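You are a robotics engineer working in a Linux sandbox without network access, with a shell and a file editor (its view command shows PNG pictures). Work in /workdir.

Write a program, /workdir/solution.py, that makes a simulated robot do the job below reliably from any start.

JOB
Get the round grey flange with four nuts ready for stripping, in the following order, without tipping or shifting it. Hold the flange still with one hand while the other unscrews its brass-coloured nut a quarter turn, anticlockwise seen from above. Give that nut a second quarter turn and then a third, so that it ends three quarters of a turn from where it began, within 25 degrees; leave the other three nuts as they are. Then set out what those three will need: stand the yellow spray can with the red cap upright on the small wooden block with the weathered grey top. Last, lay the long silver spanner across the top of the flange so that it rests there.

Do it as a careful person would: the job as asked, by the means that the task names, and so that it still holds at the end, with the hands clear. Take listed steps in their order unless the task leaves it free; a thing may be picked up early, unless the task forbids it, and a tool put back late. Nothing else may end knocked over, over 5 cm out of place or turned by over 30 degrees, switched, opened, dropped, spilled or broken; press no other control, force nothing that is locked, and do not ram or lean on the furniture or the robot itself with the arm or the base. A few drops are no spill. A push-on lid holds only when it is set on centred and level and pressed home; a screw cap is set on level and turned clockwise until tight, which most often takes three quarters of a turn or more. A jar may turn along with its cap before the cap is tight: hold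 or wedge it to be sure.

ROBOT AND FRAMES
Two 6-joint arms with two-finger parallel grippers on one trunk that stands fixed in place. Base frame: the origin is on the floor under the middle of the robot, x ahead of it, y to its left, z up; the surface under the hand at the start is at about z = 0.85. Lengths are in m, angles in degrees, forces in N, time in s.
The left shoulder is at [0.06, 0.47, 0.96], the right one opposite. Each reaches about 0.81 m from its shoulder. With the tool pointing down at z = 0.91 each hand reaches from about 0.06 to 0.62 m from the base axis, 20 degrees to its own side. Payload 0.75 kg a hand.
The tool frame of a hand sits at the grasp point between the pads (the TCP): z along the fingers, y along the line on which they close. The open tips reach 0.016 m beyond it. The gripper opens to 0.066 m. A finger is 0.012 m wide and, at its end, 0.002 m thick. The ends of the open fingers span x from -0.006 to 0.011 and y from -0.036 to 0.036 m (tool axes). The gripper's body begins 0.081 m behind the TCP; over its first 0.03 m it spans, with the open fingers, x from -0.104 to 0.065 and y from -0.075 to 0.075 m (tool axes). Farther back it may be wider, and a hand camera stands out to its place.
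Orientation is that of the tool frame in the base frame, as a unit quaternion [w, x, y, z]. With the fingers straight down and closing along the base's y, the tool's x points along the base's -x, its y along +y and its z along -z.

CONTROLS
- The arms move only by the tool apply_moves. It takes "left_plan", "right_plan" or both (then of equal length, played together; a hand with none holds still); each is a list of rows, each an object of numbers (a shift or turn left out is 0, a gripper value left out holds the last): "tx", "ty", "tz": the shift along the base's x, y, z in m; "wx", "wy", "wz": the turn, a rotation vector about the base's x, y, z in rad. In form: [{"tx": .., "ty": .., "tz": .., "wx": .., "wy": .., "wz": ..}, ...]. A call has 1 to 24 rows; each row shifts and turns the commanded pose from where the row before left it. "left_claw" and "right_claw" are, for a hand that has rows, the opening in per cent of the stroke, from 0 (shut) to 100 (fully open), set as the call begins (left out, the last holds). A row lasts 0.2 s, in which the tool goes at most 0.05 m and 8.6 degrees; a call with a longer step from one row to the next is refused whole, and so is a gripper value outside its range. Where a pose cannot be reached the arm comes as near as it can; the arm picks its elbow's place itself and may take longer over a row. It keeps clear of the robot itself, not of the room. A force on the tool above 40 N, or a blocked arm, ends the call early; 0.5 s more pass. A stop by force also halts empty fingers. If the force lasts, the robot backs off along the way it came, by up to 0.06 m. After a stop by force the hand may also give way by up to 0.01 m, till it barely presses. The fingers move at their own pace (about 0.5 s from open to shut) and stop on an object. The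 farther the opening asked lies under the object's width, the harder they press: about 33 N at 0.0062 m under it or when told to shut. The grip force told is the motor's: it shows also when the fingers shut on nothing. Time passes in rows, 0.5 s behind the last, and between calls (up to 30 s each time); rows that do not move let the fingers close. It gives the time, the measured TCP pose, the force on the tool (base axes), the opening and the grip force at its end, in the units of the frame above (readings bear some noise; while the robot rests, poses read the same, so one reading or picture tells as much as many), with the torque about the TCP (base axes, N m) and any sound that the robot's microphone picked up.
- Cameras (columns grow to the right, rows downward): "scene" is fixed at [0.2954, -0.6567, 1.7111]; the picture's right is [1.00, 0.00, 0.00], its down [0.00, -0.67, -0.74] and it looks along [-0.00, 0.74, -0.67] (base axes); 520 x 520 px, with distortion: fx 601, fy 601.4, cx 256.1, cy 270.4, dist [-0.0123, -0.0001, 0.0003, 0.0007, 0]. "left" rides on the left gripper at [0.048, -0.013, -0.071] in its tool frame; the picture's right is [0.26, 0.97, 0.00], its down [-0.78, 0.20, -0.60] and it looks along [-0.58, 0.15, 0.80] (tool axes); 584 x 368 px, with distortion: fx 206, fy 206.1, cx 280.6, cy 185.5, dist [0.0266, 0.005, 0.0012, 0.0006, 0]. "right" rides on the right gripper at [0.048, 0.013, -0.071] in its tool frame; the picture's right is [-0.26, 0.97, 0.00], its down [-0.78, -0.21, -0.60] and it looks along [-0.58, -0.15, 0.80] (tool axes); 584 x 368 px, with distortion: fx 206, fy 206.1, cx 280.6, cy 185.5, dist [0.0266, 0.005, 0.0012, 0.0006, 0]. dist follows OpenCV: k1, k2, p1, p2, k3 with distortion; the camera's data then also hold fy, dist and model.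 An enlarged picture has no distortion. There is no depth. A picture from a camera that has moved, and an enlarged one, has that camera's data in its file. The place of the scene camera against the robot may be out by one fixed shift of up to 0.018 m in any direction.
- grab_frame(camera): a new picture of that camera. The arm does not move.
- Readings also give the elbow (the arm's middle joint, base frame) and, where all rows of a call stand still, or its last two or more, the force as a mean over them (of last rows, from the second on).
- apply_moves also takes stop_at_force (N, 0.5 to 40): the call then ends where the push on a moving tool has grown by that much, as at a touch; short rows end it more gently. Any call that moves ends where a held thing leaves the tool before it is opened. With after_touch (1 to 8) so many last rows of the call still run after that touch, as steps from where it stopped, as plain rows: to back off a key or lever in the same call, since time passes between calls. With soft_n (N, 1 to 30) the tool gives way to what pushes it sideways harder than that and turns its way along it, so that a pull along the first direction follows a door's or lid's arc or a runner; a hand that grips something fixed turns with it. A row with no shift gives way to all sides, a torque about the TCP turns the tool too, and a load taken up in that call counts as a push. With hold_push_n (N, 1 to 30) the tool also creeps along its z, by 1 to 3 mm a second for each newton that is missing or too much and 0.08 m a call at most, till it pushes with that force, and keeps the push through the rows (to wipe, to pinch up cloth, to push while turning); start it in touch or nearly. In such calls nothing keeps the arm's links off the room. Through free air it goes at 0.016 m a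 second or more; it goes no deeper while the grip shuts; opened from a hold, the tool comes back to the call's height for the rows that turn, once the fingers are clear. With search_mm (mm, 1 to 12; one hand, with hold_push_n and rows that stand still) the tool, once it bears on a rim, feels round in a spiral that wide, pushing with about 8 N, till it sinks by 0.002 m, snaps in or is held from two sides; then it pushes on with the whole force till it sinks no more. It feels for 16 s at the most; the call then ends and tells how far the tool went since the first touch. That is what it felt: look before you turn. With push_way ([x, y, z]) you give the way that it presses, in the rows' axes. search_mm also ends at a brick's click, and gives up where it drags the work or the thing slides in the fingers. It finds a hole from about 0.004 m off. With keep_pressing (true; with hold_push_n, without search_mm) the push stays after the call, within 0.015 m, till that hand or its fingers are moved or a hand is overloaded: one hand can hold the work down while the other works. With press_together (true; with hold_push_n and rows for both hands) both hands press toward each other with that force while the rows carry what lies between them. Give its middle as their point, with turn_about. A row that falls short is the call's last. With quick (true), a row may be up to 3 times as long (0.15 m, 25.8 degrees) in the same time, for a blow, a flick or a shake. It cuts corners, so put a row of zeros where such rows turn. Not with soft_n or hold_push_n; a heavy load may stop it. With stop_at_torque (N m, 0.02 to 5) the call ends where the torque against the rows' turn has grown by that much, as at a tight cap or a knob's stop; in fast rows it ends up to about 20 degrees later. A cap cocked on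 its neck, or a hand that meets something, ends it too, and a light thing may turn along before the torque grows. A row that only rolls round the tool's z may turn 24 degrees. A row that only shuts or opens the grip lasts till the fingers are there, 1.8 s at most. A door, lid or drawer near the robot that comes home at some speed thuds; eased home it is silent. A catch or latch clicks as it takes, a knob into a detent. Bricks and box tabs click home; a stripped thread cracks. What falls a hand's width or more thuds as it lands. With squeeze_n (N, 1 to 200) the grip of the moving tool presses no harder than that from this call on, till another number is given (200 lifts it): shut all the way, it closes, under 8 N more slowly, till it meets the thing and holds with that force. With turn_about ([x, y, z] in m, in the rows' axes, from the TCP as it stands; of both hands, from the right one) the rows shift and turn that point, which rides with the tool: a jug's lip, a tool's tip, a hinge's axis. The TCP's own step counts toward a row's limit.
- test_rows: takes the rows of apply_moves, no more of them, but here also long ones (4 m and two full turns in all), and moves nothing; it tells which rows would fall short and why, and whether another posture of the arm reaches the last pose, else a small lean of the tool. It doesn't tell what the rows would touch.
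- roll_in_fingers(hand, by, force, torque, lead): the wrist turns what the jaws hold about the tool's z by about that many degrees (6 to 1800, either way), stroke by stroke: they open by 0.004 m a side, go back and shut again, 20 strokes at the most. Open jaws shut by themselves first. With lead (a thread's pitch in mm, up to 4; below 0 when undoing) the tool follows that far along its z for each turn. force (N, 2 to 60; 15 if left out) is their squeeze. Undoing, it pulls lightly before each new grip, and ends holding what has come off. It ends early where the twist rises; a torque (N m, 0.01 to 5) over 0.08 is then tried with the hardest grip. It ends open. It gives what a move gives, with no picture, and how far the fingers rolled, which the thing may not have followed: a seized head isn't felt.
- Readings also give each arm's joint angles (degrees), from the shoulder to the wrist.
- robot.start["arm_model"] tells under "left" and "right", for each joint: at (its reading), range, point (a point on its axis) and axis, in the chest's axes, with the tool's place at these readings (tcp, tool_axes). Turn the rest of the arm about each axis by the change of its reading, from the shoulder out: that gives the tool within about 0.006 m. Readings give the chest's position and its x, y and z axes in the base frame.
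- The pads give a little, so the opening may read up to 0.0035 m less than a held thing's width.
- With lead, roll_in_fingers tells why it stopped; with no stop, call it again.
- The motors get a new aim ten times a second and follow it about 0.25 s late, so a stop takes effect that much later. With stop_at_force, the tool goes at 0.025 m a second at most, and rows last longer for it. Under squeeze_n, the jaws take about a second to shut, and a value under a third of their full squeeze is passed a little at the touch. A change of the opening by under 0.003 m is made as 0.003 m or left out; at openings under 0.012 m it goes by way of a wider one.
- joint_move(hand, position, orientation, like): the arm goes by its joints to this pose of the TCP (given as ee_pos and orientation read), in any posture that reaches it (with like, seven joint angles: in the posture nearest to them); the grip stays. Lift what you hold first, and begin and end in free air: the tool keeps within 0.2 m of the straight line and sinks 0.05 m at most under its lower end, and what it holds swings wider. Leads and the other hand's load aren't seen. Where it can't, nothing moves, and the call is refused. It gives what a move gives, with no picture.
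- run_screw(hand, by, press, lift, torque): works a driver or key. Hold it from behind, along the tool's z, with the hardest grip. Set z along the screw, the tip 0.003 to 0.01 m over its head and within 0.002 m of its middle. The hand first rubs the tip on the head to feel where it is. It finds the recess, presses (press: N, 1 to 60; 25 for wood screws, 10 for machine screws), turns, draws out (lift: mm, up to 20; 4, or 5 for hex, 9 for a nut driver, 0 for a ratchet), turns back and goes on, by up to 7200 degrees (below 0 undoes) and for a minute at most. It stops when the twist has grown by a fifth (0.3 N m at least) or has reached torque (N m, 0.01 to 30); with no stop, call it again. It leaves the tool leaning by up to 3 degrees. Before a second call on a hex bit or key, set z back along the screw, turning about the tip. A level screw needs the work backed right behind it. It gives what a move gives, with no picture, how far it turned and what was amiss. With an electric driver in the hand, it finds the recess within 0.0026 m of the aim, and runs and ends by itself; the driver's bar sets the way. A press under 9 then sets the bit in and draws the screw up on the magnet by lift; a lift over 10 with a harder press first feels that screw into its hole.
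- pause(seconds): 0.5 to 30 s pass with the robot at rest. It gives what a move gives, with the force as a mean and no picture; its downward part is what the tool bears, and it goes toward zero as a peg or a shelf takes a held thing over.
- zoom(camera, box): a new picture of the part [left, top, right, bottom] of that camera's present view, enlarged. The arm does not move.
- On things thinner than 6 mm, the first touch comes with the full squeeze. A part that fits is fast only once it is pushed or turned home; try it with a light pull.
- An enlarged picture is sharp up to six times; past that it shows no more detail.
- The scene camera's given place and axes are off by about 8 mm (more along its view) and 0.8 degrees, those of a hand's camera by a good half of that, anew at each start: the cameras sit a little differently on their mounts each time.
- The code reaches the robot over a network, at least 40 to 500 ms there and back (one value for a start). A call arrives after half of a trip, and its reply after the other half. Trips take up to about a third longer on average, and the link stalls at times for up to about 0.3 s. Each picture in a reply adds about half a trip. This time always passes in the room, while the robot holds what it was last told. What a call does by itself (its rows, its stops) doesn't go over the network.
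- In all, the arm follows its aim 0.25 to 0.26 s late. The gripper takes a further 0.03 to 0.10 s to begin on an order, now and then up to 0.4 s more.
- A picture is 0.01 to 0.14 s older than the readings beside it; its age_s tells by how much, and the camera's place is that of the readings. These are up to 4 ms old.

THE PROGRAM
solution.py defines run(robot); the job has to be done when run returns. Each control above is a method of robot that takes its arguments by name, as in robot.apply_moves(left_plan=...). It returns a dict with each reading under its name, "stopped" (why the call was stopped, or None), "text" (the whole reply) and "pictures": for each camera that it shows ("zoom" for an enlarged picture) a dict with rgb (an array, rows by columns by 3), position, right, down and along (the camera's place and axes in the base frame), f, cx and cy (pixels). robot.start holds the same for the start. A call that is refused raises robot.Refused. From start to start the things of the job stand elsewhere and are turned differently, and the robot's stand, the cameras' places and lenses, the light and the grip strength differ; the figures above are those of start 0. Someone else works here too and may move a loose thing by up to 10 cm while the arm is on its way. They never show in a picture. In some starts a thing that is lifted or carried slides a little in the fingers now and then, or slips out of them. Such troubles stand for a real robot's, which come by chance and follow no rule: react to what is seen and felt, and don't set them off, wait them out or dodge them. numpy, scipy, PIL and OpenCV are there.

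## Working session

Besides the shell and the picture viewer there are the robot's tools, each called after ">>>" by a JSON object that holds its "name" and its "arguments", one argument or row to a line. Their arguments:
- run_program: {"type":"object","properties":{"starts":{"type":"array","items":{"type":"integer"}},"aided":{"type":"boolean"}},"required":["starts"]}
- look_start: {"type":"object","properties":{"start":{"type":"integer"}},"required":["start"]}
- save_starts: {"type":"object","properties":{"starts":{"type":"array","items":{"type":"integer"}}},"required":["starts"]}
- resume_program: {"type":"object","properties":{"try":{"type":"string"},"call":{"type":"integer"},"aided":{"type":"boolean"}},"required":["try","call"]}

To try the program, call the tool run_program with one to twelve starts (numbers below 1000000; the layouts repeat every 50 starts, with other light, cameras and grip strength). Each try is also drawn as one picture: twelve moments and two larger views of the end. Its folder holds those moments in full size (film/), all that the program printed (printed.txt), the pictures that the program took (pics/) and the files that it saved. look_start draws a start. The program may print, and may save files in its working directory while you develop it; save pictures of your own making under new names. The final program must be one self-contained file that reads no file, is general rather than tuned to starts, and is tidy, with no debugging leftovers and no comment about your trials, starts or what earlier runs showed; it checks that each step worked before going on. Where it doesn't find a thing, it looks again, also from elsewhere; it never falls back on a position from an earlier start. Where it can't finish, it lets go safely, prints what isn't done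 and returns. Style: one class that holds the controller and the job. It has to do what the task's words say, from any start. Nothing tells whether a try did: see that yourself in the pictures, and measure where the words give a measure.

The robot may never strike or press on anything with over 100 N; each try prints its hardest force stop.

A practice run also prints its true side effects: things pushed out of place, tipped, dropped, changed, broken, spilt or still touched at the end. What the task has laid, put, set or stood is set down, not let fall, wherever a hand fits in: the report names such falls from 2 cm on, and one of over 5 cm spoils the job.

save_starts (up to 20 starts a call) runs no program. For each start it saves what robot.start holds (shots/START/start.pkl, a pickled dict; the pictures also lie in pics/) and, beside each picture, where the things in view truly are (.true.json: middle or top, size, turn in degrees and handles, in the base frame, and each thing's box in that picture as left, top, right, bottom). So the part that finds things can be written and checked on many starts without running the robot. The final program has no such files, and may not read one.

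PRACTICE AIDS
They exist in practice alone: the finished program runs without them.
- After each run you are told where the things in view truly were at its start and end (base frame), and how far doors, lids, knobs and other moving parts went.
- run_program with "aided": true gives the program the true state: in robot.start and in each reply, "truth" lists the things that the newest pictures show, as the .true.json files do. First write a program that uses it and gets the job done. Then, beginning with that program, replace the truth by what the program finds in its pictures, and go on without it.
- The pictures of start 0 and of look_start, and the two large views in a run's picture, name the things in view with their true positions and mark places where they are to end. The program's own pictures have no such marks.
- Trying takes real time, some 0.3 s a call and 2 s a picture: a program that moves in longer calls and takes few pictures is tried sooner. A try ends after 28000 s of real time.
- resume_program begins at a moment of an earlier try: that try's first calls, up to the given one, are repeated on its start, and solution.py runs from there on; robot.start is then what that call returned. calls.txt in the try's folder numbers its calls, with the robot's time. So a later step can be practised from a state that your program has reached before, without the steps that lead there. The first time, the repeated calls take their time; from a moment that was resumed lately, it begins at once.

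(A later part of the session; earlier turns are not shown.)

>>> {"name": "run_program", "arguments": {
  "starts": [1238,1252,1316,1385,1409,1446,1500,1576,1644,1698]
}}

```text
start 1238: the program ran to its end; ended at 351 s after 216 calls; force stops 0; side effects: none; picture: runs/051_start1238/film.png
truly, at the start (base frame, m): bolted pipe flange middle [0.499, 0.144, 0.867], turned -56.0 degrees; brass flange nut middle [0.509, 0.197, 0.896], turned to 1080.0 degrees (shut 0.0, open 1440.0); rust remover middle [0.352, -0.27, 0.967], turned 159.0 degrees; weathered block middle [0.267, -0.133, 0.87], turned 160.0 degrees; bench spanner middle [0.415, 0.438, 0.853], turned -76.0 degrees; zinc flange nut middle [0.446, 0.154, 0.891], turned to -0.0 degrees (shut 0.0, open 1440.0); nut collar middle [0.446, 0.154, 0.885], slid to -0.0 (shut -0.001, open 0.009); impact wrench socket middle [0.568, -0.622, 1.087], turned to 0.0 degrees (shut 0.0, open 360.0); black flange nut middle [0.489, 0.091, 0.891], turned to -0.0 degrees (shut 0.0, open 1440.0); first brass screw middle [0.54, -0.35, 0.931], slid to 0.0 (shut 0.0, open 0.029); rusty flange nut middle [0.552, 0.134, 0.891], turned to -0.0 degrees (shut 0.0, open 1440.0); trigger middle [0.641, -0.516, 1.029], slid to -0.0 (shut 0.0, open 0.008); outer nail middle [0.54, -0.03, 0.93], slid to 0.0 (shut 0.0, open 0.03); second brass screw middle [0.54, -0.27, 0.931], slid to 0.0 (shut 0.0, open 0.029); trigger middle [0.641, -0.624, 1.029], slid to -0.0 (shut 0.0, open 0.008); cordless riveter middle [0.65, -0.515, 1.012], turned -179.0 degrees
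truly, at the end (base frame, m): bolted pipe flange middle [0.5, 0.144, 0.867], turned -57.0 degrees; brass flange nut middle [0.511, 0.197, 0.898], turned to 1347.2 degrees (shut 0.0, open 1440.0); rust remover middle [0.271, -0.134, 1.008], turned 179.0 degrees; weathered block middle [0.267, -0.133, 0.87], turned 160.0 degrees; bench spanner middle [0.499, 0.144, 0.887], turned 33.0 degrees; impact wrench socket middle [0.568, -0.622, 1.087], turned to 0.0 degrees (shut 0.0, open 360.0); impact driver chuck middle [0.606, -0.732, 1.087], turned to 0.0 degrees (shut 0.0, open 360.0); trigger middle [0.641, -0.624, 1.029], slid to -0.0 (shut 0.0, open 0.008); bracket with rivet middle [0.53, 0.39, 0.885], turned 90.0 degrees; zinc flange nut middle [0.447, 0.155, 0.891], turned to -0.0 degrees (shut 0.0, open 1440.0); nut collar middle [0.447, 0.155, 0.885], slid to -0.0 (shut -0.001, open 0.009); nut collar middle [0.511, 0.197, 0.892], slid to 0.0065 (shut -0.001, open 0.009); impact wrench middle [0.666, -0.625, 1.019], turned 178.0 degrees; first brass screw middle [0.54, -0.35, 0.931], slid to 0.0 (shut 0.0, open 0.029); cordless drill chuck middle [0.586, -0.838, 1.087], turned to 0.0 degrees (shut 0.0, open 360.0); trigger middle [0.641, -0.734, 1.029], slid to -0.0 (shut 0.0, open 0.008)
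truly, parts that move: brass flange nut turns from 0 (shut) to 1440 (open) degrees: 1080 at the start, 1080 to 1347.2 on the way, 1347.2 at the end; zinc flange nut turns from 0 (shut) to 1440 (open) degrees: -0 at the start, -0 to -0 on the way, -0 at the end; nut collar slides from -1 (shut) to 9 (open) mm: -0 at the start, -0 to 6.5 on the way, 6.5 at the end; impact wrench socket turns from 0 (shut) to 360 (open) degrees: 0 at the start, 0 to 0 on the way, 0 at the end; black flange nut turns from 0 (shut) to 1440 (open) degrees: -0 at the start, -0 to -0 on the way, -0 at the end; first brass screw slides from 0 (shut) to 29 (open) mm: 0 at the start, 0 to 0 on the way, 0 at the end; rusty flange nut turns from 0 (shut) to 1440 (open) degrees: -0 at the start, -0 to -0 on the way, -0 at the end; trigger slides from 0 (shut) to 8 (open) mm: -0 at the start, -0 to -0 on the way, -0 at the end
Done: the nut is turned by 271 degrees, the can and the spanner are set out.

start 1252: the program ran to its end; ended at 406 s after 212 calls; force stops 1, the hardest at 55 N; side effects: none; picture: runs/051_start1252/film.png
truly, at the start (base frame, m): bolted pipe flange middle [0.49, 0.148, 0.867], turned -120.0 degrees; brass flange nut middle [0.542, 0.162, 0.896], turned to 1080.0 degrees (shut 0.0, open 1440.0); rust remover middle [0.335, -0.303, 0.967], turned -4.0 degrees; weathered block middle [0.262, -0.039, 0.87], turned -119.0 degrees; bench spanner middle [0.304, 0.401, 0.853], turned 50.0 degrees; zinc flange nut middle [0.476, 0.2, 0.891], turned to -0.0 degrees (shut 0.0, open 1440.0); nut collar middle [0.476, 0.2, 0.885], slid to -0.0 (shut -0.001, open 0.009); black flange nut middle [0.438, 0.134, 0.891], turned to -0.0 degrees (shut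 0.0, open 1440.0); impact wrench socket middle [0.568, -0.622, 1.087], turned to 0.0 degrees (shut 0.0, open 360.0); rusty flange nut middle [0.504, 0.096, 0.891], turned to -0.0 degrees (shut 0.0, open 1440.0); first brass screw middle [0.54, -0.35, 0.931], slid to 0.0 (shut 0.0, open 0.029); bracket with rivet middle [0.53, 0.39, 0.885], turned 90.0 degrees; trigger middle [0.641, -0.516, 1.029], slid to -0.0 (shut 0.0, open 0.008); second brass screw middle [0.54, -0.27, 0.931], slid to 0.0 (shut 0.0, open 0.029); trigger middle [0.641, -0.624, 1.029], slid to -0.0 (shut 0.0, open 0.008); cordless riveter middle [0.65, -0.515, 1.012], turned -179.0 degrees
truly, at the end (base frame, m): bolted pipe flange middle [0.49, 0.148, 0.867], turned -120.0 degrees; brass flange nut middle [0.542, 0.162, 0.898], turned to 1352.1 degrees (shut 0.0, open 1440.0); rust remover middle [0.268, -0.038, 1.008], turned 33.0 degrees; weathered block middle [0.262, -0.039, 0.87], turned -119.0 degrees; bench spanner middle [0.488, 0.147, 0.887], turned -114.0 degrees; impact wrench socket middle [0.568, -0.622, 1.087], turned to 0.0 degrees (shut 0.0, open 360.0); impact driver chuck middle [0.606, -0.732, 1.087], turned to 0.0 degrees (shut 0.0, open 360.0); trigger middle [0.641, -0.516, 1.029], slid to -0.0 (shut 0.0, open 0.008); trigger middle [0.641, -0.624, 1.029], slid to -0.0 (shut 0.0, open 0.008); zinc flange nut middle [0.476, 0.2, 0.891], turned to -0.0 degrees (shut 0.0, open 1440.0); nut collar middle [0.476, 0.2, 0.885], slid to -0.0 (shut -0.001, open 0.009); bracket with rivet middle [0.53, 0.39, 0.885], turned 90.0 degrees; impact wrench middle [0.666, -0.625, 1.019], turned 178.0 degrees; black flange nut middle [0.438, 0.134, 0.891], turned to -0.0 degrees (shut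 0.0, open 1440.0); first brass screw middle [0.54, -0.35, 0.931], slid to 0.0 (shut 0.0, open 0.029); nut collar middle [0.438, 0.134, 0.885], slid to -0.0 (shut -0.001, open 0.009)
truly, parts that move: brass flange nut turns from 0 (shut) to 1440 (open) degrees: 1080 at the start, 1080 to 1352.1 on the way, 1352.1 at the end; zinc flange nut turns from 0 (shut) to 1440 (open) degrees: -0 at the start, -0 to -0 on the way, -0 at the end; nut collar slides from -1 (shut) to 9 (open) mm: -0 at the start, -0 to 6.6 on the way, -0 at the end; black flange nut turns from 0 (shut) to 1440 (open) degrees: -0 at the start, -0 to -0 on the way, -0 at the end; impact wrench socket turns from 0 (shut) to 360 (open) degrees: 0 at the start, 0 to 0 on the way, 0 at the end; rusty flange nut turns from 0 (shut) to 1440 (open) degrees: -0 at the start, -0 to -0 on the way, -0 at the end; first brass screw slides from 0 (shut) to 29 (open) mm: 0 at the start, 0 to 0 on the way, 0 at the end; trigger slides from 0 (shut) to 8 (open) mm: -0 at the start, -0 to -0 on the way, -0 at the end
Done: the nut is turned by 276 degrees, the can and the spanner are set out.

start 1316: the program ran to its end; ended at 445 s after 272 calls; force stops 0; side effects: none; picture: runs/051_start1316/film.png
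truly, at the start (base frame, m): bolted pipe flange middle [0.562, 0.113, 0.867], turned -12.0 degrees; brass flange nut middle [0.533, 0.158, 0.896], turned to 1080.0 degrees (shut 0.0, open 1440.0); rust remover middle [0.463, -0.224, 0.967], turned 116.0 degrees; weathered block middle [0.332, -0.227, 0.87], turned -111.0 degrees; bench spanner middle [0.315, 0.237, 0.853], turned -98.0 degrees; nut collar middle [0.533, 0.158, 0.89], slid to 0.0053 (shut -0.001, open 0.009); zinc flange nut middle [0.517, 0.084, 0.891], turned to -0.0 degrees (shut 0.0, open 1440.0); nut collar middle [0.517, 0.084, 0.885], slid to -0.0 (shut -0.001, open 0.009); outer nail middle [0.59, -0.08, 0.93], slid to 0.0 (shut 0.0, open 0.03); inner nail middle [0.59, -0.15, 0.93], slid to 0.0 (shut 0.0, open 0.03); rusty flange nut middle [0.607, 0.142, 0.891], turned to -0.0 degrees (shut 0.0, open 1440.0); nut collar middle [0.607, 0.142, 0.885], slid to -0.0 (shut -0.001, open 0.009); black flange nut middle [0.591, 0.068, 0.891], turned to -0.0 degrees (shut 0.0, open 1440.0); nut collar middle [0.591, 0.068, 0.885], slid to -0.0 (shut -0.001, open 0.009); bracket with rivet middle [0.58, 0.34, 0.885], turned 90.0 degrees; black screw middle [0.59, -0.24, 0.902], slid to 0.029 (shut 0.0, open 0.029)
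truly, at the end (base frame, m): bolted pipe flange middle [0.563, 0.113, 0.867], turned -13.0 degrees; brass flange nut middle [0.534, 0.159, 0.898], turned to 1349.4 degrees (shut 0.0, open 1440.0); rust remover middle [0.332, -0.23, 1.008], turned 128.0 degrees; weathered block middle [0.332, -0.227, 0.87], turned -110.0 degrees; bench spanner middle [0.561, 0.114, 0.887], turned -16.0 degrees; impact wrench socket middle [0.618, -0.672, 1.087], turned to 0.0 degrees (shut 0.0, open 360.0); trigger middle [0.691, -0.566, 1.029], slid to -0.0 (shut 0.0, open 0.008); impact driver chuck middle [0.656, -0.782, 1.087], turned to 0.0 degrees (shut 0.0, open 360.0); bracket with rivet middle [0.58, 0.34, 0.885], turned 90.0 degrees; trigger middle [0.691, -0.674, 1.029], slid to -0.0 (shut 0.0, open 0.008); nut collar middle [0.534, 0.159, 0.892], slid to 0.0066 (shut -0.001, open 0.009); cable splice middle [0.56, 0.52, 0.857], turned 90.0 degrees; second brass screw middle [0.59, -0.32, 0.931], slid to 0.0 (shut 0.0, open 0.029); cordless riveter middle [0.7, -0.565, 1.012], turned -179.0 degrees; impact wrench middle [0.716, -0.675, 1.019], turned 178.0 degrees
truly, parts that move: brass flange nut turns from 0 (shut) to 1440 (open) degrees: 1080 at the start, 1079.9 to 1349.4 on the way, 1349.4 at the end; nut collar slides from -1 (shut) to 9 (open) mm: 5.3 at the start, -0 to 6.6 on the way, 6.6 at the end; zinc flange nut turns from 0 (shut) to 1440 (open) degrees: -0 at the start, -0 to -0 on the way, -0 at the end; outer nail slides from 0 (shut) to 30 (open) mm: 0 at the start, 0 to 0 on the way, 0 at the end; inner nail slides from 0 (shut) to 30 (open) mm: 0 at the start, 0 to 0 on the way, 0 at the end; rusty flange nut turns from 0 (shut) to 1440 (open) degrees: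 -0 at the start, -0 to -0 on the way, -0 at the end; black flange nut turns from 0 (shut) to 1440 (open) degrees: -0 at the start, -0 to -0 on the way, -0 at the end; black screw slides from 0 (shut) to 29 (open) mm: 29 at the start, 29 to 29 on the way, 29 at the end
Trouble: the spanner is not between the fingers.
Trouble: the spanner is not between the fingers.
Done: the nut is turned by 273 degrees, the can and the spanner are set out.

start 1385: the program ran to its end; ended at 781 s after 373 calls; force stops 31, the hardest at 40 N; side effects: none; picture: runs/051_start1385/film.png
truly, at the start (base frame, m): bolted pipe flange middle [0.628, 0.14, 0.867], turned -68.0 degrees; brass flange nut middle [0.649, 0.19, 0.896], turned to 1080.0 degrees (shut 0.0, open 1440.0); rust remover middle [0.442, -0.293, 0.967], turned 150.0 degrees; weathered block middle [0.321, -0.091, 0.87], turned 83.0 degrees; bench spanner middle [0.328, 0.401, 0.853], turned 125.0 degrees; impact wrench socket middle [0.618, -0.622, 1.087], turned to 0.0 degrees (shut 0.0, open 360.0); zinc flange nut middle [0.578, 0.161, 0.891], turned to -0.0 degrees (shut 0.0, open 1440.0); first brass screw middle [0.59, -0.35, 0.931], slid to 0.0 (shut 0.0, open 0.029); trigger middle [0.691, -0.516, 1.029], slid to -0.0 (shut 0.0, open 0.008); second brass screw middle [0.59, -0.27, 0.931], slid to 0.0 (shut 0.0, open 0.029); black flange nut middle [0.607, 0.09, 0.891], turned to -0.0 degrees (shut 0.0, open 1440.0); outer nail middle [0.59, -0.03, 0.93], slid to 0.0 (shut 0.0, open 0.03); trigger middle [0.691, -0.624, 1.029], slid to -0.0 (shut 0.0, open 0.008); cordless riveter middle [0.7, -0.515, 1.012], turned -179.0 degrees; impact driver chuck middle [0.656, -0.732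, 1.087], turned to 0.0 degrees (shut 0.0, open 360.0)
truly, at the end (base frame, m): bolted pipe flange middle [0.631, 0.143, 0.867], turned -70.0 degrees; brass flange nut middle [0.653, 0.192, 0.898], turned to 1346.5 degrees (shut 0.0, open 1440.0); rust remover middle [0.327, -0.089, 1.008], turned -178.0 degrees; weathered block middle [0.321, -0.091, 0.87], turned 83.0 degrees; bench spanner middle [0.632, 0.149, 0.887], turned 110.0 degrees; impact wrench socket middle [0.618, -0.622, 1.087], turned to 0.0 degrees (shut 0.0, open 360.0); impact driver chuck middle [0.656, -0.732, 1.087], turned to 0.0 degrees (shut 0.0, open 360.0); trigger middle [0.691, -0.624, 1.029], slid to -0.0 (shut 0.0, open 0.008); bracket with rivet middle [0.58, 0.39, 0.885], turned 90.0 degrees; first brass screw middle [0.59, -0.35, 0.931], slid to 0.0 (shut 0.0, open 0.029); cordless drill chuck middle [0.636, -0.838, 1.087], turned to 0.0 degrees (shut 0.0, open 360.0); impact wrench middle [0.716, -0.625, 1.019], turned 178.0 degrees; trigger middle [0.691, -0.734, 1.029], slid to -0.0 (shut 0.0, open 0.008); cordless riveter middle [0.7, -0.515, 1.012], turned -179.0 degrees
truly, parts that move: brass flange nut turns from 0 (shut) to 1440 (open) degrees: 1080 at the start, 1079.6 to 1346.6 on the way, 1346.5 at the end; impact wrench socket turns from 0 (shut) to 360 (open) degrees: 0 at the start, 0 to 0 on the way, 0 at the end; zinc flange nut turns from 0 (shut) to 1440 (open) degrees: -0 at the start, -0 to -0 on the way, -0 at the end; first brass screw slides from 0 (shut) to 29 (open) mm: 0 at the start, 0 to 0 on the way, 0 at the end; trigger slides from 0 (shut) to 8 (open) mm: -0 at the start, -0 to -0 on the way, -0 at the end; second brass screw slides from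 0 (shut) to 29 (open) mm: 0 at the start, 0 to 0 on the way, 0 at the end; black flange nut turns from 0 (shut) to 1440 (open) degrees: -0 at the start, -0 to -0 on the way, -0 at the end; outer nail slides from 0 (shut) to 30 (open) mm: 0 at the start, 0 to 0 on the way, 0 at the end
Trouble: the right hand missed the flange.
Trouble: the right hand missed the flange.
Done: the nut is turned by 271 degrees, the can and the spanner are set out.

start 1409: the program ran to its end; ended at 455 s after 258 calls; force stops 0; side effects: none; picture: runs/051_start1409/film.png
truly, at the start (base frame, m): bolted pipe flange middle [0.386, 0.037, 0.867], turned 9.0 degrees; brass flange nut middle [0.342, 0.069, 0.896], turned to 1080.0 degrees (shut 0.0, open 1440.0); rust remover middle [0.34, -0.248, 0.967], turned -140.0 degrees; weathered block middle [0.338, -0.121, 0.87], turned 167.0 degrees; bench spanner middle [0.355, 0.275, 0.853], turned 139.0 degrees; zinc flange nut middle [0.354, -0.007, 0.891], turned to -0.0 degrees (shut 0.0, open 1440.0); nut collar middle [0.342, 0.069, 0.89], slid to 0.0053 (shut -0.001, open 0.009); nut collar middle [0.354, -0.007, 0.885], slid to -0.0 (shut -0.001, open 0.009); rusty flange nut middle [0.418, 0.081, 0.891], turned to -0.0 degrees (shut 0.0, open 1440.0); black flange nut middle [0.43, 0.005, 0.891], turned to -0.0 degrees (shut 0.0, open 1440.0); nut collar middle [0.418, 0.081, 0.885], slid to -0.0 (shut -0.001, open 0.009); nut collar middle [0.43, 0.005, 0.885], slid to -0.0 (shut -0.001, open 0.009); inner nail middle [0.54, -0.1, 0.93], slid to 0.0 (shut 0.0, open 0.03); outer nail middle [0.54, -0.03, 0.93], slid to 0.0 (shut 0.0, open 0.03); black screw middle [0.54, -0.19, 0.902], slid to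 0.029 (shut 0.0, open 0.029); pine trial beam middle [0.54, -0.19, 0.885], turned 90.0 degrees
truly, at the end (base frame, m): bolted pipe flange middle [0.386, 0.037, 0.867], turned 9.0 degrees; brass flange nut middle [0.342, 0.069, 0.898], turned to 1349.0 degrees (shut 0.0, open 1440.0); rust remover middle [0.337, -0.121, 1.008], turned -128.0 degrees; weathered block middle [0.338, -0.121, 0.87], turned 167.0 degrees; bench spanner middle [0.383, 0.036, 0.887], turned -164.0 degrees; impact wrench socket middle [0.568, -0.622, 1.087], turned to 0.0 degrees (shut 0.0, open 360.0); impact driver chuck middle [0.606, -0.732, 1.087], turned to 0.0 degrees (shut 0.0, open 360.0); trigger middle [0.641, -0.516, 1.029], slid to -0.0 (shut 0.0, open 0.008); trigger middle [0.641, -0.624, 1.029], slid to -0.0 (shut 0.0, open 0.008); impact wrench middle [0.666, -0.625, 1.019], turned 178.0 degrees; cordless drill chuck middle [0.586, -0.838, 1.087], turned to 0.0 degrees (shut 0.0, open 360.0); first brass screw middle [0.54, -0.35, 0.931], slid to 0.0 (shut 0.0, open 0.029); trigger middle [0.641, -0.734, 1.029], slid to -0.0 (shut 0.0, open 0.008); cordless riveter middle [0.65, -0.515, 1.012], turned -179.0 degrees; nut collar middle [0.342, 0.069, 0.892], slid to 0.0066 (shut -0.001, open 0.009); direction switch middle [0.662, -0.741, 1.051], slid to 0.006 (shut -0.006, open 0.006)
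truly, parts that move: brass flange nut turns from 0 (shut) to 1440 (open) degrees: 1080 at the start, 1080 to 1349 on the way, 1349 at the end; zinc flange nut turns from 0 (shut) to 1440 (open) degrees: -0 at the start, -0 to -0 on the way, -0 at the end; nut collar slides from -1 (shut) to 9 (open) mm: 5.3 at the start, -0 to 6.6 on the way, 6.6 at the end; rusty flange nut turns from 0 (shut) to 1440 (open) degrees: -0 at the start, -0 to -0 on the way, -0 at the end; black flange nut turns from 0 (shut) to 1440 (open) degrees: -0 at the start, -0 to -0 on the way, -0 at the end; inner nail slides from 0 (shut) to 30 (open) mm: 0 at the start, 0 to 0 on the way, 0 at the end; outer nail slides from 0 (shut) to 30 (open) mm: 0 at the start, 0 to 0 on the way, 0 at the end; black screw slides from 0 (shut) to 29 (open) mm: 29 at the start, 29 to 29 on the way, 29 at the end
Trouble: the spanner is not under the fingers.
Trouble: the spanner is not between the fingers.
Done: the nut is turned by 271 degrees, the can and the spanner are set out.

start 1446: the program ran to its end; ended at 383 s after 226 calls; force stops 0; side effects: none; picture: runs/051_start1446/film.png
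truly, at the start (base frame, m): bolted pipe flange middle [0.537, 0.194, 0.867], turned 157.0 degrees; brass flange nut middle [0.557, 0.144, 0.896], turned to 1080.0 degrees (shut 0.0, open 1440.0); rust remover middle [0.365, -0.29, 0.967], turned -88.0 degrees; weathered block middle [0.266, -0.08, 0.87], turned 70.0 degrees; bench spanner middle [0.283, 0.342, 0.853], turned 40.0 degrees; rusty flange nut middle [0.487, 0.174, 0.891], turned to -0.0 degrees (shut 0.0, open 1440.0); nut collar middle [0.487, 0.174, 0.885], slid to -0.0 (shut -0.001, open 0.009); outer nail middle [0.54, -0.03, 0.93], slid to 0.0 (shut 0.0, open 0.03); inner nail middle [0.54, -0.1, 0.93], slid to 0.0 (shut 0.0, open 0.03); black flange nut middle [0.517, 0.244, 0.891], turned to -0.0 degrees (shut 0.0, open 1440.0); nut collar middle [0.517, 0.244, 0.885], slid to -0.0 (shut -0.001, open 0.009); nut collar middle [0.557, 0.144, 0.89], slid to 0.0053 (shut -0.001, open 0.009); pine trial beam middle [0.54, -0.19, 0.885], turned 90.0 degrees; zinc flange nut middle [0.587, 0.214, 0.891], turned to -0.0 degrees (shut 0.0, open 1440.0); nut collar middle [0.587, 0.214, 0.885], slid to -0.0 (shut -0.001, open 0.009); second brass screw middle [0.54, -0.27, 0.931], slid to 0.0 (shut 0.0, open 0.029)
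truly, at the end (base frame, m): bolted pipe flange middle [0.537, 0.194, 0.867], turned 157.0 degrees; brass flange nut middle [0.557, 0.144, 0.898], turned to 1348.3 degrees (shut 0.0, open 1440.0); rust remover middle [0.268, -0.077, 1.008], turned -58.0 degrees; weathered block middle [0.266, -0.08, 0.87], turned 70.0 degrees; bench spanner middle [0.53, 0.179, 0.887], turned -114.0 degrees; impact wrench socket middle [0.568, -0.622, 1.087], turned to 0.0 degrees (shut 0.0, open 360.0); impact driver chuck middle [0.606, -0.732, 1.087], turned to 0.0 degrees (shut 0.0, open 360.0); trigger middle [0.641, -0.624, 1.029], slid to -0.0 (shut 0.0, open 0.008); black flange nut middle [0.516, 0.244, 0.891], turned to -0.0 degrees (shut 0.0, open 1440.0); nut collar middle [0.516, 0.244, 0.885], slid to -0.0 (shut -0.001, open 0.009); bracket with rivet middle [0.53, 0.39, 0.885], turned 90.0 degrees; rusty flange nut middle [0.487, 0.174, 0.891], turned to -0.0 degrees (shut 0.0, open 1440.0); impact wrench middle [0.666, -0.625, 1.019], turned 178.0 degrees; nut collar middle [0.487, 0.174, 0.885], slid to -0.0 (shut -0.001, open 0.009); first brass screw middle [0.54, -0.35, 0.931], slid to 0.0 (shut 0.0, open 0.029); cordless drill chuck middle [0.586, -0.838, 1.087], turned to 0.0 degrees (shut 0.0, open 360.0)
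truly, parts that move: brass flange nut turns from 0 (shut) to 1440 (open) degrees: 1080 at the start, 1080 to 1348.3 on the way, 1348.3 at the end; rusty flange nut turns from 0 (shut) to 1440 (open) degrees: -0 at the start, -0 to -0 on the way, -0 at the end; nut collar slides from -1 (shut) to 9 (open) mm: -0 at the start, -0 to 6.6 on the way, -0 at the end; outer nail slides from 0 (shut) to 30 (open) mm: 0 at the start, 0 to 0 on the way, 0 at the end; inner nail slides from 0 (shut) to 30 (open) mm: 0 at the start, 0 to 0 on the way, 0 at the end; black flange nut turns from 0 (shut) to 1440 (open) degrees: -0 at the start, -0 to -0 on the way, -0 at the end; zinc flange nut turns from 0 (shut) to 1440 (open) degrees: -0 at the start, -0 to -0 on the way, -0 at the end; second brass screw slides from 0 (shut) to 29 (open) mm: 0 at the start, 0 to 0 on the way, 0 at the end
Done: the nut is turned by 274 degrees, the can and the spanner are set out.

start 1500: the program ran to its end; ended at 410 s after 136 calls; force stops 0; side effects: aerosol tipped; picture: runs/051_start1500/film.png
truly, at the start (base frame, m): bolted pipe flange middle [0.567, 0.163, 0.867], turned -118.0 degrees; brass flange nut middle [0.618, 0.179, 0.896], turned to 1080.0 degrees (shut 0.0, open 1440.0); rust remover middle [0.29, -0.157, 0.967], turned -124.0 degrees; weathered block middle [0.377, -0.007, 0.87], turned 68.0 degrees; bench spanner middle [0.397, 0.29, 0.853], turned -76.0 degrees; black flange nut middle [0.515, 0.147, 0.891], turned to -0.0 degrees (shut 0.0, open 1440.0); inner nail middle [0.54, -0.1, 0.93], slid to 0.0 (shut 0.0, open 0.03); nut collar middle [0.515, 0.147, 0.885], slid to -0.0 (shut -0.001, open 0.009); outer nail middle [0.54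, -0.03, 0.93], slid to 0.0 (shut 0.0, open 0.03); zinc flange nut middle [0.551, 0.215, 0.891], turned to -0.0 degrees (shut 0.0, open 1440.0); nut collar middle [0.551, 0.215, 0.885], slid to -0.0 (shut -0.001, open 0.009); black screw middle [0.54, -0.19, 0.902], slid to 0.029 (shut 0.0, open 0.029); pine trial beam middle [0.54, -0.19, 0.885], turned 90.0 degrees; rusty flange nut middle [0.583, 0.112, 0.891], turned to -0.0 degrees (shut 0.0, open 1440.0); second brass screw middle [0.54, -0.27, 0.931], slid to 0.0 (shut 0.0, open 0.029); nut collar middle [0.583, 0.112, 0.885], slid to -0.0 (shut -0.001, open 0.009)
truly, at the end (base frame, m): bolted pipe flange middle [0.567, 0.163, 0.867], turned -118.0 degrees; brass flange nut middle [0.618, 0.179, 0.896], turned to 1080.0 degrees (shut 0.0, open 1440.0); rust remover middle [0.28, -0.311, 0.88], turned 173.0 degrees; weathered block middle [0.377, -0.007, 0.87], turned 68.0 degrees; bench spanner middle [0.397, 0.29, 0.853], turned -76.0 degrees; impact wrench socket middle [0.569, -0.622, 1.087], turned to 0.0 degrees (shut 0.0, open 360.0); impact driver chuck middle [0.606, -0.731, 1.087], turned to 0.0 degrees (shut 0.0, open 360.0); trigger middle [0.642, -0.515, 1.029], slid to -0.0 (shut 0.0, open 0.008); trigger middle [0.642, -0.624, 1.029], slid to -0.0 (shut 0.0, open 0.008); bracket with rivet middle [0.53, 0.39, 0.885], turned 90.0 degrees; first brass screw middle [0.54, -0.35, 0.931], slid to 0.0 (shut 0.0, open 0.029); impact wrench middle [0.666, -0.625, 1.019], turned 178.0 degrees; cordless riveter middle [0.65, -0.515, 1.012], turned -179.0 degrees; zinc flange nut middle [0.551, 0.215, 0.891], turned to -0.0 degrees (shut 0.0, open 1440.0); trigger middle [0.642, -0.733, 1.029], slid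 to -0.0 (shut 0.0, open 0.008); nut collar middle [0.551, 0.215, 0.885], slid to -0.0 (shut -0.001, open 0.009)
truly, parts that move: brass flange nut turns from 0 (shut) to 1440 (open) degrees: 1080 at the start, 1080 to 1080 on the way, 1080 at the end; black flange nut turns from 0 (shut) to 1440 (open) degrees: -0 at the start, -0 to -0 on the way, -0 at the end; inner nail slides from 0 (shut) to 30 (open) mm: 0 at the start, 0 to 0 on the way, 0 at the end; nut collar slides from -1 (shut) to 9 (open) mm: -0 at the start, -0 to 5.3 on the way, -0 at the end; outer nail slides from 0 (shut) to 30 (open) mm: 0 at the start, 0 to 0 on the way, 0 at the end; zinc flange nut turns from 0 (shut) to 1440 (open) degrees: -0 at the start, -0 to -0 on the way, -0 at the end; black screw slides from 0 (shut) to 29 (open) mm: 29 at the start, 29 to 29 on the way, 29 at the end; rusty flange nut turns from 0 (shut) to 1440 (open) degrees: -0 at the start, -0 to -0 on the way, -0 at the end
Trouble: the can is not between the fingers.
Trouble: cannot find the can.
Trouble: cannot find the can.
Trouble: cannot find the can.
Trouble: cannot find the can.
Trouble: cannot find the can.
Trouble: cannot find the can.
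Trouble: cannot find the can.
Not done: turning the brass nut, standing the can on the block, laying the spanner across the flange.

start 1576: the program ran to its end; ended at 501 s after 237 calls; force stops 0; side effects: none; picture: runs/051_start1576/film.png
truly, at the start (base frame, m): bolted pipe flange middle [0.558, 0.193, 0.867], turned 176.0 degrees; brass flange nut middle [0.594, 0.153, 0.896], turned to 1080.0 degrees (shut 0.0, open 1440.0); rust remover middle [0.351, -0.235, 0.967], turned 76.0 degrees; weathered block middle [0.383, 0.062, 0.87], turned -36.0 degrees; bench spanner middle [0.332, 0.33, 0.853], turned 140.0 degrees; black flange nut middle [0.522, 0.234, 0.891], turned to -0.0 degrees (shut 0.0, open 1440.0); rusty flange nut middle [0.517, 0.157, 0.891], turned to -0.0 degrees (shut 0.0, open 1440.0); nut collar middle [0.522, 0.234, 0.885], slid to -0.0 (shut -0.001, open 0.009); inner nail middle [0.59, -0.05, 0.93], slid to 0.0 (shut 0.0, open 0.03); nut collar middle [0.517, 0.157, 0.885], slid to -0.0 (shut -0.001, open 0.009); outer nail middle [0.59, 0.02, 0.93], slid to 0.0 (shut 0.0, open 0.03); black screw middle [0.59, -0.14, 0.902], slid to 0.029 (shut 0.0, open 0.029); second brass screw middle [0.59, -0.22, 0.931], slid to 0.0 (shut 0.0, open 0.029); pine trial beam middle [0.59, -0.14, 0.885], turned 90.0 degrees; zinc flange nut middle [0.598, 0.229, 0.891], turned to -0.0 degrees (shut 0.0, open 1440.0); nut collar middle [0.594, 0.153, 0.89], slid to 0.0053 (shut -0.001, open 0.009)
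truly, at the end (base frame, m): bolted pipe flange middle [0.559, 0.195, 0.867], turned 177.0 degrees; brass flange nut middle [0.595, 0.155, 0.898], turned to 1347.3 degrees (shut 0.0, open 1440.0); rust remover middle [0.384, 0.066, 1.008], turned 95.0 degrees; weathered block middle [0.383, 0.062, 0.87], turned -36.0 degrees; bench spanner middle [0.581, 0.191, 0.887], turned 172.0 degrees; impact wrench socket middle [0.619, -0.571, 1.087], turned to 0.0 degrees (shut 0.0, open 360.0); impact driver chuck middle [0.656, -0.681, 1.087], turned to 0.0 degrees (shut 0.0, open 360.0); black flange nut middle [0.522, 0.235, 0.891], turned to -0.0 degrees (shut 0.0, open 1440.0); nut collar middle [0.522, 0.235, 0.885], slid to -0.0 (shut -0.001, open 0.009); cordless drill chuck middle [0.637, -0.788, 1.087], turned to 0.0 degrees (shut 0.0, open 360.0); trigger middle [0.692, -0.574, 1.029], slid to -0.0 (shut 0.0, open 0.008); rusty flange nut middle [0.519, 0.158, 0.891], turned to -0.0 degrees (shut 0.0, open 1440.0); bracket with rivet middle [0.58, 0.44, 0.885], turned 90.0 degrees; nut collar middle [0.519, 0.158, 0.885], slid to -0.0 (shut -0.001, open 0.009); trigger middle [0.692, -0.683, 1.029], slid to -0.0 (shut 0.0, open 0.008); zinc flange nut middle [0.599, 0.231, 0.891], turned to -0.0 degrees (shut 0.0, open 1440.0)
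truly, parts that move: brass flange nut turns from 0 (shut) to 1440 (open) degrees: 1080 at the start, 1078.7 to 1347.3 on the way, 1347.3 at the end; black flange nut turns from 0 (shut) to 1440 (open) degrees: -0 at the start, -0 to -0 on the way, -0 at the end; rusty flange nut turns from 0 (shut) to 1440 (open) degrees: -0 at the start, -0 to -0 on the way, -0 at the end; nut collar slides from -1 (shut) to 9 (open) mm: -0 at the start, -0 to 6.5 on the way, -0 at the end; inner nail slides from 0 (shut) to 30 (open) mm: 0 at the start, 0 to 0 on the way, 0 at the end; outer nail slides from 0 (shut) to 30 (open) mm: 0 at the start, 0 to 0 on the way, 0 at the end; black screw slides from 0 (shut) to 29 (open) mm: 29 at the start, 29 to 29 on the way, 29 at the end; second brass screw slides from 0 (shut) to 29 (open) mm: 0 at the start, 0 to 0 on the way, 0 at the end
Done: the nut is turned by 269 degrees, the can and the spanner are set out.

start 1644: the program ran to its end; ended at 327 s after 198 calls; force stops 0; side effects: none; picture: runs/051_start1644/film.png
truly, at the start (base frame, m): bolted pipe flange middle [0.54, 0.189, 0.867], turned 134.0 degrees; brass flange nut middle [0.539, 0.135, 0.896], turned to 1080.0 degrees (shut 0.0, open 1440.0); rust remover middle [0.371, -0.236, 0.967], turned -79.0 degrees; weathered block middle [0.314, 0.032, 0.87], turned 28.0 degrees; bench spanner middle [0.414, 0.444, 0.853], turned -57.0 degrees; rusty flange nut middle [0.486, 0.19, 0.891], turned to -0.0 degrees (shut 0.0, open 1440.0); nut collar middle [0.486, 0.19, 0.885], slid to -0.0 (shut -0.001, open 0.009); impact wrench socket middle [0.618, -0.572, 1.087], turned to 0.0 degrees (shut 0.0, open 360.0); black flange nut middle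 [0.541, 0.243, 0.891], turned to -0.0 degrees (shut 0.0, open 1440.0); nut collar middle [0.541, 0.243, 0.885], slid to -0.0 (shut -0.001, open 0.009); zinc flange nut middle [0.594, 0.188, 0.891], turned to -0.0 degrees (shut 0.0, open 1440.0); first brass screw middle [0.59, -0.3, 0.931], slid to 0.0 (shut 0.0, open 0.029); outer nail middle [0.59, 0.02, 0.93], slid to 0.0 (shut 0.0, open 0.03); trigger middle [0.691, -0.466, 1.029], slid to -0.0 (shut 0.0, open 0.008); impact driver chuck middle [0.656, -0.682, 1.087], turned to 0.0 degrees (shut 0.0, open 360.0); trigger middle [0.691, -0.574, 1.029], slid to -0.0 (shut 0.0, open 0.008)
truly, at the end (base frame, m): bolted pipe flange middle [0.54, 0.189, 0.867], turned 134.0 degrees; brass flange nut middle [0.539, 0.135, 0.898], turned to 1349.6 degrees (shut 0.0, open 1440.0); rust remover middle [0.314, 0.032, 1.008], turned -51.0 degrees; weathered block middle [0.314, 0.032, 0.87], turned 28.0 degrees; bench spanner middle [0.543, 0.193, 0.887], turned 51.0 degrees; impact wrench socket middle [0.618, -0.572, 1.087], turned to 0.0 degrees (shut 0.0, open 360.0); impact driver chuck middle [0.656, -0.682, 1.087], turned to 0.0 degrees (shut 0.0, open 360.0); rusty flange nut middle [0.486, 0.19, 0.891], turned to -0.0 degrees (shut 0.0, open 1440.0); nut collar middle [0.486, 0.19, 0.885], slid to -0.0 (shut -0.001, open 0.009); black flange nut middle [0.541, 0.243, 0.891], turned to -0.0 degrees (shut 0.0, open 1440.0); nut collar middle [0.541, 0.243, 0.885], slid to -0.0 (shut -0.001, open 0.009); cordless drill chuck middle [0.636, -0.788, 1.087], turned to 0.0 degrees (shut 0.0, open 360.0); trigger middle [0.691, -0.574, 1.029], slid to -0.0 (shut 0.0, open 0.008); bracket with rivet middle [0.58, 0.44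, 0.885], turned 90.0 degrees; trigger middle [0.691, -0.684, 1.029], slid to -0.0 (shut 0.0, open 0.008); impact wrench middle [0.716, -0.575, 1.019], turned 178.0 degrees
truly, parts that move: brass flange nut turns from 0 (shut) to 1440 (open) degrees: 1080 at the start, 1080 to 1349.6 on the way, 1349.6 at the end; rusty flange nut turns from 0 (shut) to 1440 (open) degrees: -0 at the start, -0 to -0 on the way, -0 at the end; nut collar slides from -1 (shut) to 9 (open) mm: -0 at the start, -0 to 6.6 on the way, -0 at the end; impact wrench socket turns from 0 (shut) to 360 (open) degrees: 0 at the start, 0 to 0 on the way, 0 at the end; black flange nut turns from 0 (shut) to 1440 (open) degrees: -0 at the start, -0 to -0 on the way, -0 at the end; zinc flange nut turns from 0 (shut) to 1440 (open) degrees: -0 at the start, -0 to -0 on the way, -0 at the end; first brass screw slides from 0 (shut) to 29 (open) mm: 0 at the start, 0 to 0 on the way, 0 at the end; outer nail slides from 0 (shut) to 30 (open) mm: 0 at the start, 0 to 0 on the way, 0 at the end
Done: the nut is turned by 269 degrees, the can and the spanner are set out.

start 1698: the program ran to its end; ended at 372 s after 189 calls; force stops 0; side effects: none; picture: runs/051_start1698/film.png
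truly, at the start (base frame, m): bolted pipe flange middle [0.493, 0.049, 0.867], turned -1.0 degrees; brass flange nut middle [0.456, 0.088, 0.896], turned to 1080.0 degrees (shut 0.0, open 1440.0); rust remover middle [0.469, -0.375, 0.967], turned 92.0 degrees; weathered block middle [0.493, -0.25, 0.87], turned 162.0 degrees; bench spanner middle [0.382, 0.281, 0.853], turned -88.0 degrees; nut collar middle [0.456, 0.088, 0.89], slid to 0.0053 (shut -0.001, open 0.009); zinc flange nut middle [0.454, 0.012, 0.891], turned to -0.0 degrees (shut 0.0, open 1440.0); rusty flange nut middle [0.532, 0.086, 0.891], turned to -0.0 degrees (shut 0.0, open 1440.0); black flange nut middle [0.53, 0.01, 0.891], turned to -0.0 degrees (shut 0.0, open 1440.0); inner nail middle [0.64, -0.2, 0.93], slid to 0.0 (shut 0.0, open 0.03); outer nail middle [0.64, -0.13, 0.93], slid to 0.0 (shut 0.0, open 0.03); black screw middle [0.64, -0.29, 0.902], slid to 0.029 (shut 0.0, open 0.029); pine trial beam middle [0.64, -0.29, 0.885], turned 90.0 degrees; second brass screw middle [0.64, -0.37, 0.931], slid to 0.0 (shut 0.0, open 0.029)
truly, at the end (base frame, m): bolted pipe flange middle [0.494, 0.049, 0.867], turned -2.0 degrees; brass flange nut middle [0.457, 0.089, 0.898], turned to 1349.5 degrees (shut 0.0, open 1440.0); rust remover middle [0.498, -0.245, 1.008], turned 107.0 degrees; weathered block middle [0.493, -0.25, 0.87], turned 161.0 degrees; bench spanner middle [0.493, 0.05, 0.887], turned -1.0 degrees; impact wrench socket middle [0.668, -0.722, 1.087], turned to 0.0 degrees (shut 0.0, open 360.0); first brass screw middle [0.64, -0.45, 0.931], slid to 0.0 (shut 0.0, open 0.029); nut collar middle [0.457, 0.089, 0.892], slid to 0.0066 (shut -0.001, open 0.009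)
truly, parts that move: brass flange nut turns from 0 (shut) to 1440 (open) degrees: 1080 at the start, 1080 to 1349.5 on the way, 1349.5 at the end; nut collar slides from -1 (shut) to 9 (open) mm: 5.3 at the start, -0 to 6.6 on the way, 6.6 at the end; zinc flange nut turns from 0 (shut) to 1440 (open) degrees: -0 at the start, -0 to -0 on the way, -0 at the end; rusty flange nut turns from 0 (shut) to 1440 (open) degrees: -0 at the start, -0 to -0 on the way, -0 at the end; black flange nut turns from 0 (shut) to 1440 (open) degrees: -0 at the start, -0 to -0 on the way, -0 at the end; inner nail slides from 0 (shut) to 30 (open) mm: 0 at the start, 0 to 0 on the way, 0 at the end; outer nail slides from 0 (shut) to 30 (open) mm: 0 at the start, 0 to 0 on the way, 0 at the end; black screw slides from 0 (shut) to 29 (open) mm: 29 at the start, 29 to 29 on the way, 29 at the end
Done: the nut is turned by 272 degrees, the can and the spanner are set out.
```

View /workdir/runs/051_start1500/film.png

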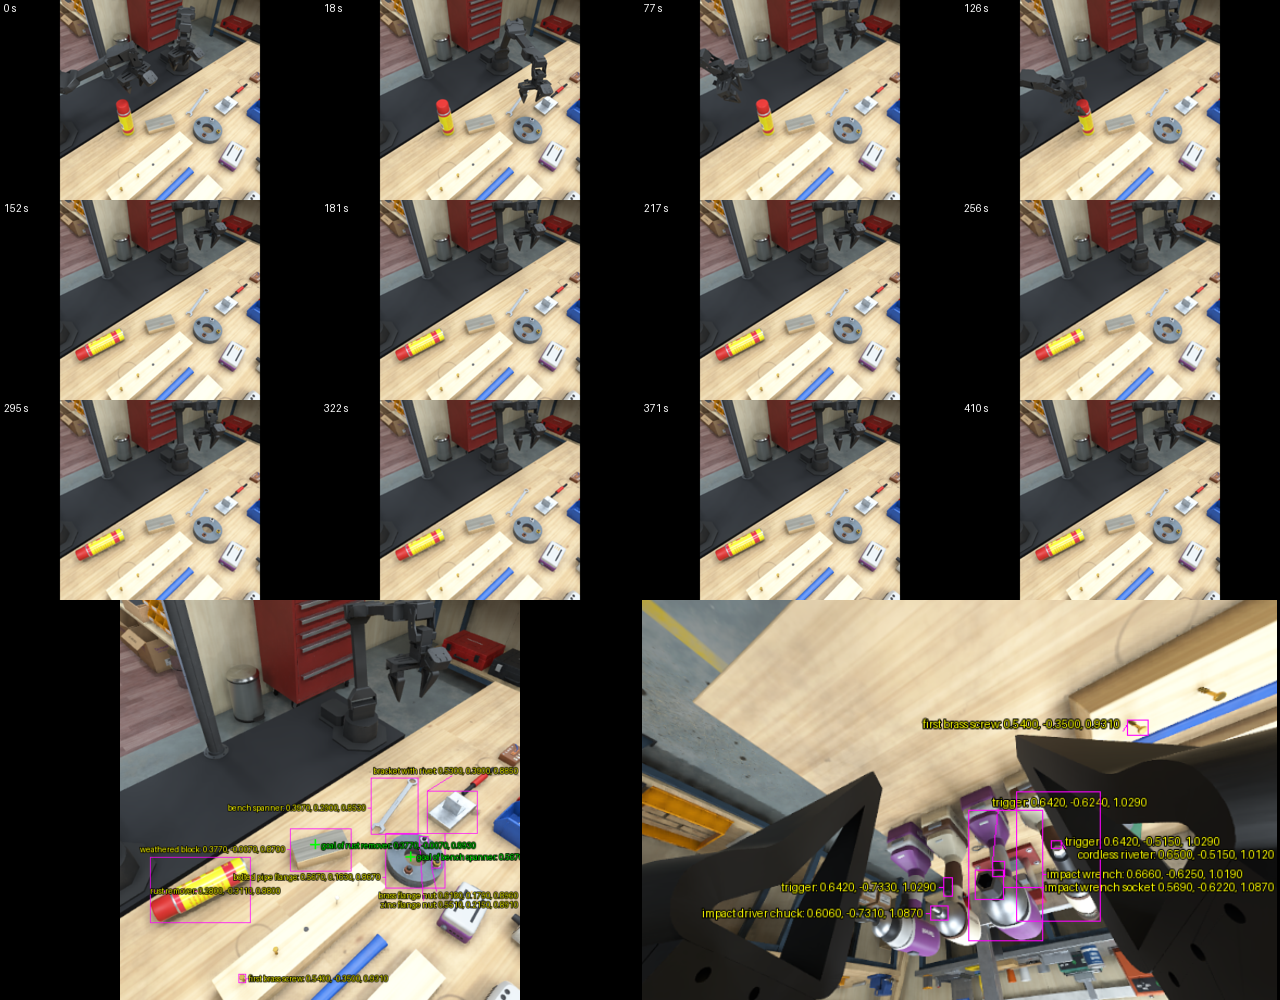

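```bash
cd /workdir && sed -n 9,52p runs/051_start1500/calls.txt | tr '\n' ';'; echo; ls runs/051_start1500/pics | grep png | head -30 | tr '\n' ' '; ls runs/051_start1500/film; cat dev/drop.py | head -40
```

```text
9 28.9 s zoom;10 32.3 s apply_moves;11 37.8 s apply_moves;12 39.8 s apply_moves;13 40.0 s grab_frame;14 40.6 s zoom;15 41.4 s grab_frame;16 76.9 s apply_moves;17 77.7 s apply_moves;18 77.8 s grab_frame;19 111.2 s apply_moves;20 111.3 s grab_frame;21 112.2 s apply_moves;22 115.5 s apply_moves;23 115.6 s grab_frame;24 119.3 s apply_moves;25 120.3 s apply_moves;26 121.4 s apply_moves;27 121.5 s grab_frame;28 123.0 s apply_moves;29 124.6 s apply_moves;30 125.7 s apply_moves;31 127.2 s apply_moves;32 129.2 s apply_moves;33 130.2 s apply_moves;34 132.4 s apply_moves;35 133.7 s apply_moves;36 134.9 s apply_moves;37 137.1 s apply_moves;38 142.4 s apply_moves;39 142.5 s grab_frame;40 142.9 s zoom;41 151.7 s grab_frame;42 155.2 s apply_moves;43 155.3 s grab_frame;44 158.8 s apply_moves;45 159.0 s grab_frame;46 162.5 s apply_moves;47 165.7 s apply_moves;48 165.9 s grab_frame;49 169.4 s apply_moves;50 174.7 s apply_moves;51 174.8 s grab_frame;52 180.4 s apply_moves;
000_left.png 000_right.png 000_scene.png 001_scene.png 002_zoom.png 007_scene.png 008_zoom.png 009_left.png 011_zoom.png 016_right.png 017_zoom.png 018_scene.png 022_right.png 025_right.png 028_right.png 033_right.png 048_scene.png 049_zoom.png 050_scene.png 052_left.png 054_left.png 058_right.png 062_right.png 064_scene.png 065_zoom.png 066_scene.png 068_left.png 070_left.png 074_right.png 078_right.png 00_0s.png
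01_18s.png
02_77s.png
03_126s.png
04_152s.png
05_181s.png
06_217s.png
07_256s.png
08_295s.png
09_322s.png
10_371s.png
11_410s.png
def run(robot):
    import traceback
    try:
        job = dev_job(robot); rng = np.random.default_rng(int(abs(robot.start['left_ee_pos'][0]) * 1e6) % 9973)
        for hand in HANDS: job.calibrate(hand, job.view_of(hand, robot.start['pictures'][hand]))
        job.find(*THINGS); job.park('right'); job.look_from('left', job.layout['flange'][0], 0.07, 0.17, 78); job.survey(*THINGS); job.take_bearings('left'); job.park('left')
        origin = job.layout['spanner'][0].copy()
        def truth(n):
            t = job.robot.truth.get(n, {}); return np.round(t.get('centre', [0, 0, 0]), 3).tolist(), t.get('yaw'), t.get('tilt')
        def drop():
            job.overviews = []; job.find('flange', 'spanner'); job.look_at_spanner()
            grip, across = plan_spanner(job.layout, job.overviews, job.missed_grips, [])
            job.pick_spanner(grip); job.lift('left', 0.05)
            f = job.layout['flange'][0]; way = heading(origin - f) + rng.uniform(-35, 35); r = rng.uniform(0.02, 0.125)
            yaws = [way + 90 + rng.uniform(-75, 75) + k for k in (0, 180)]
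            poses = [compose((f + r * bearing(way) + 0.095 * UP, turn(UP, y)), grip) for y in yaws]
            pose = min(poses, key=lambda p: abs(wrist_angles('left', p)[1]))
            job.travel('left', within_reach('left', pose), BENCH_Z + 0.10)
            job.fallen.add('spanner'); job.let_go('left'); job.withdraw(); job.view('scene')
            log('@@ dropped r', round(r, 3), 'cross', round(wrap(yaws[0] - way, 180)), truth('bench spanner'), 'flange', truth('bolted pipe flange'))
        for cycle in range(4):
            job.failed_ways, job.missed_grips = [], []
            if not job.attempt(drop): break
            log('@@ recover'); ok = job.attempt(job.lay_spanner); job.attempt(job.withdraw); job.view('scene')
            log('@@ result', ok, truth('bench spanner'), 'flange', truth('bolted pipe flange')); print('cycle', cycle, ok)
            if not ok: break
    except Exception as e:
        log(traceback.format_exc()); print('CRASH', repr(e)[:150])
```

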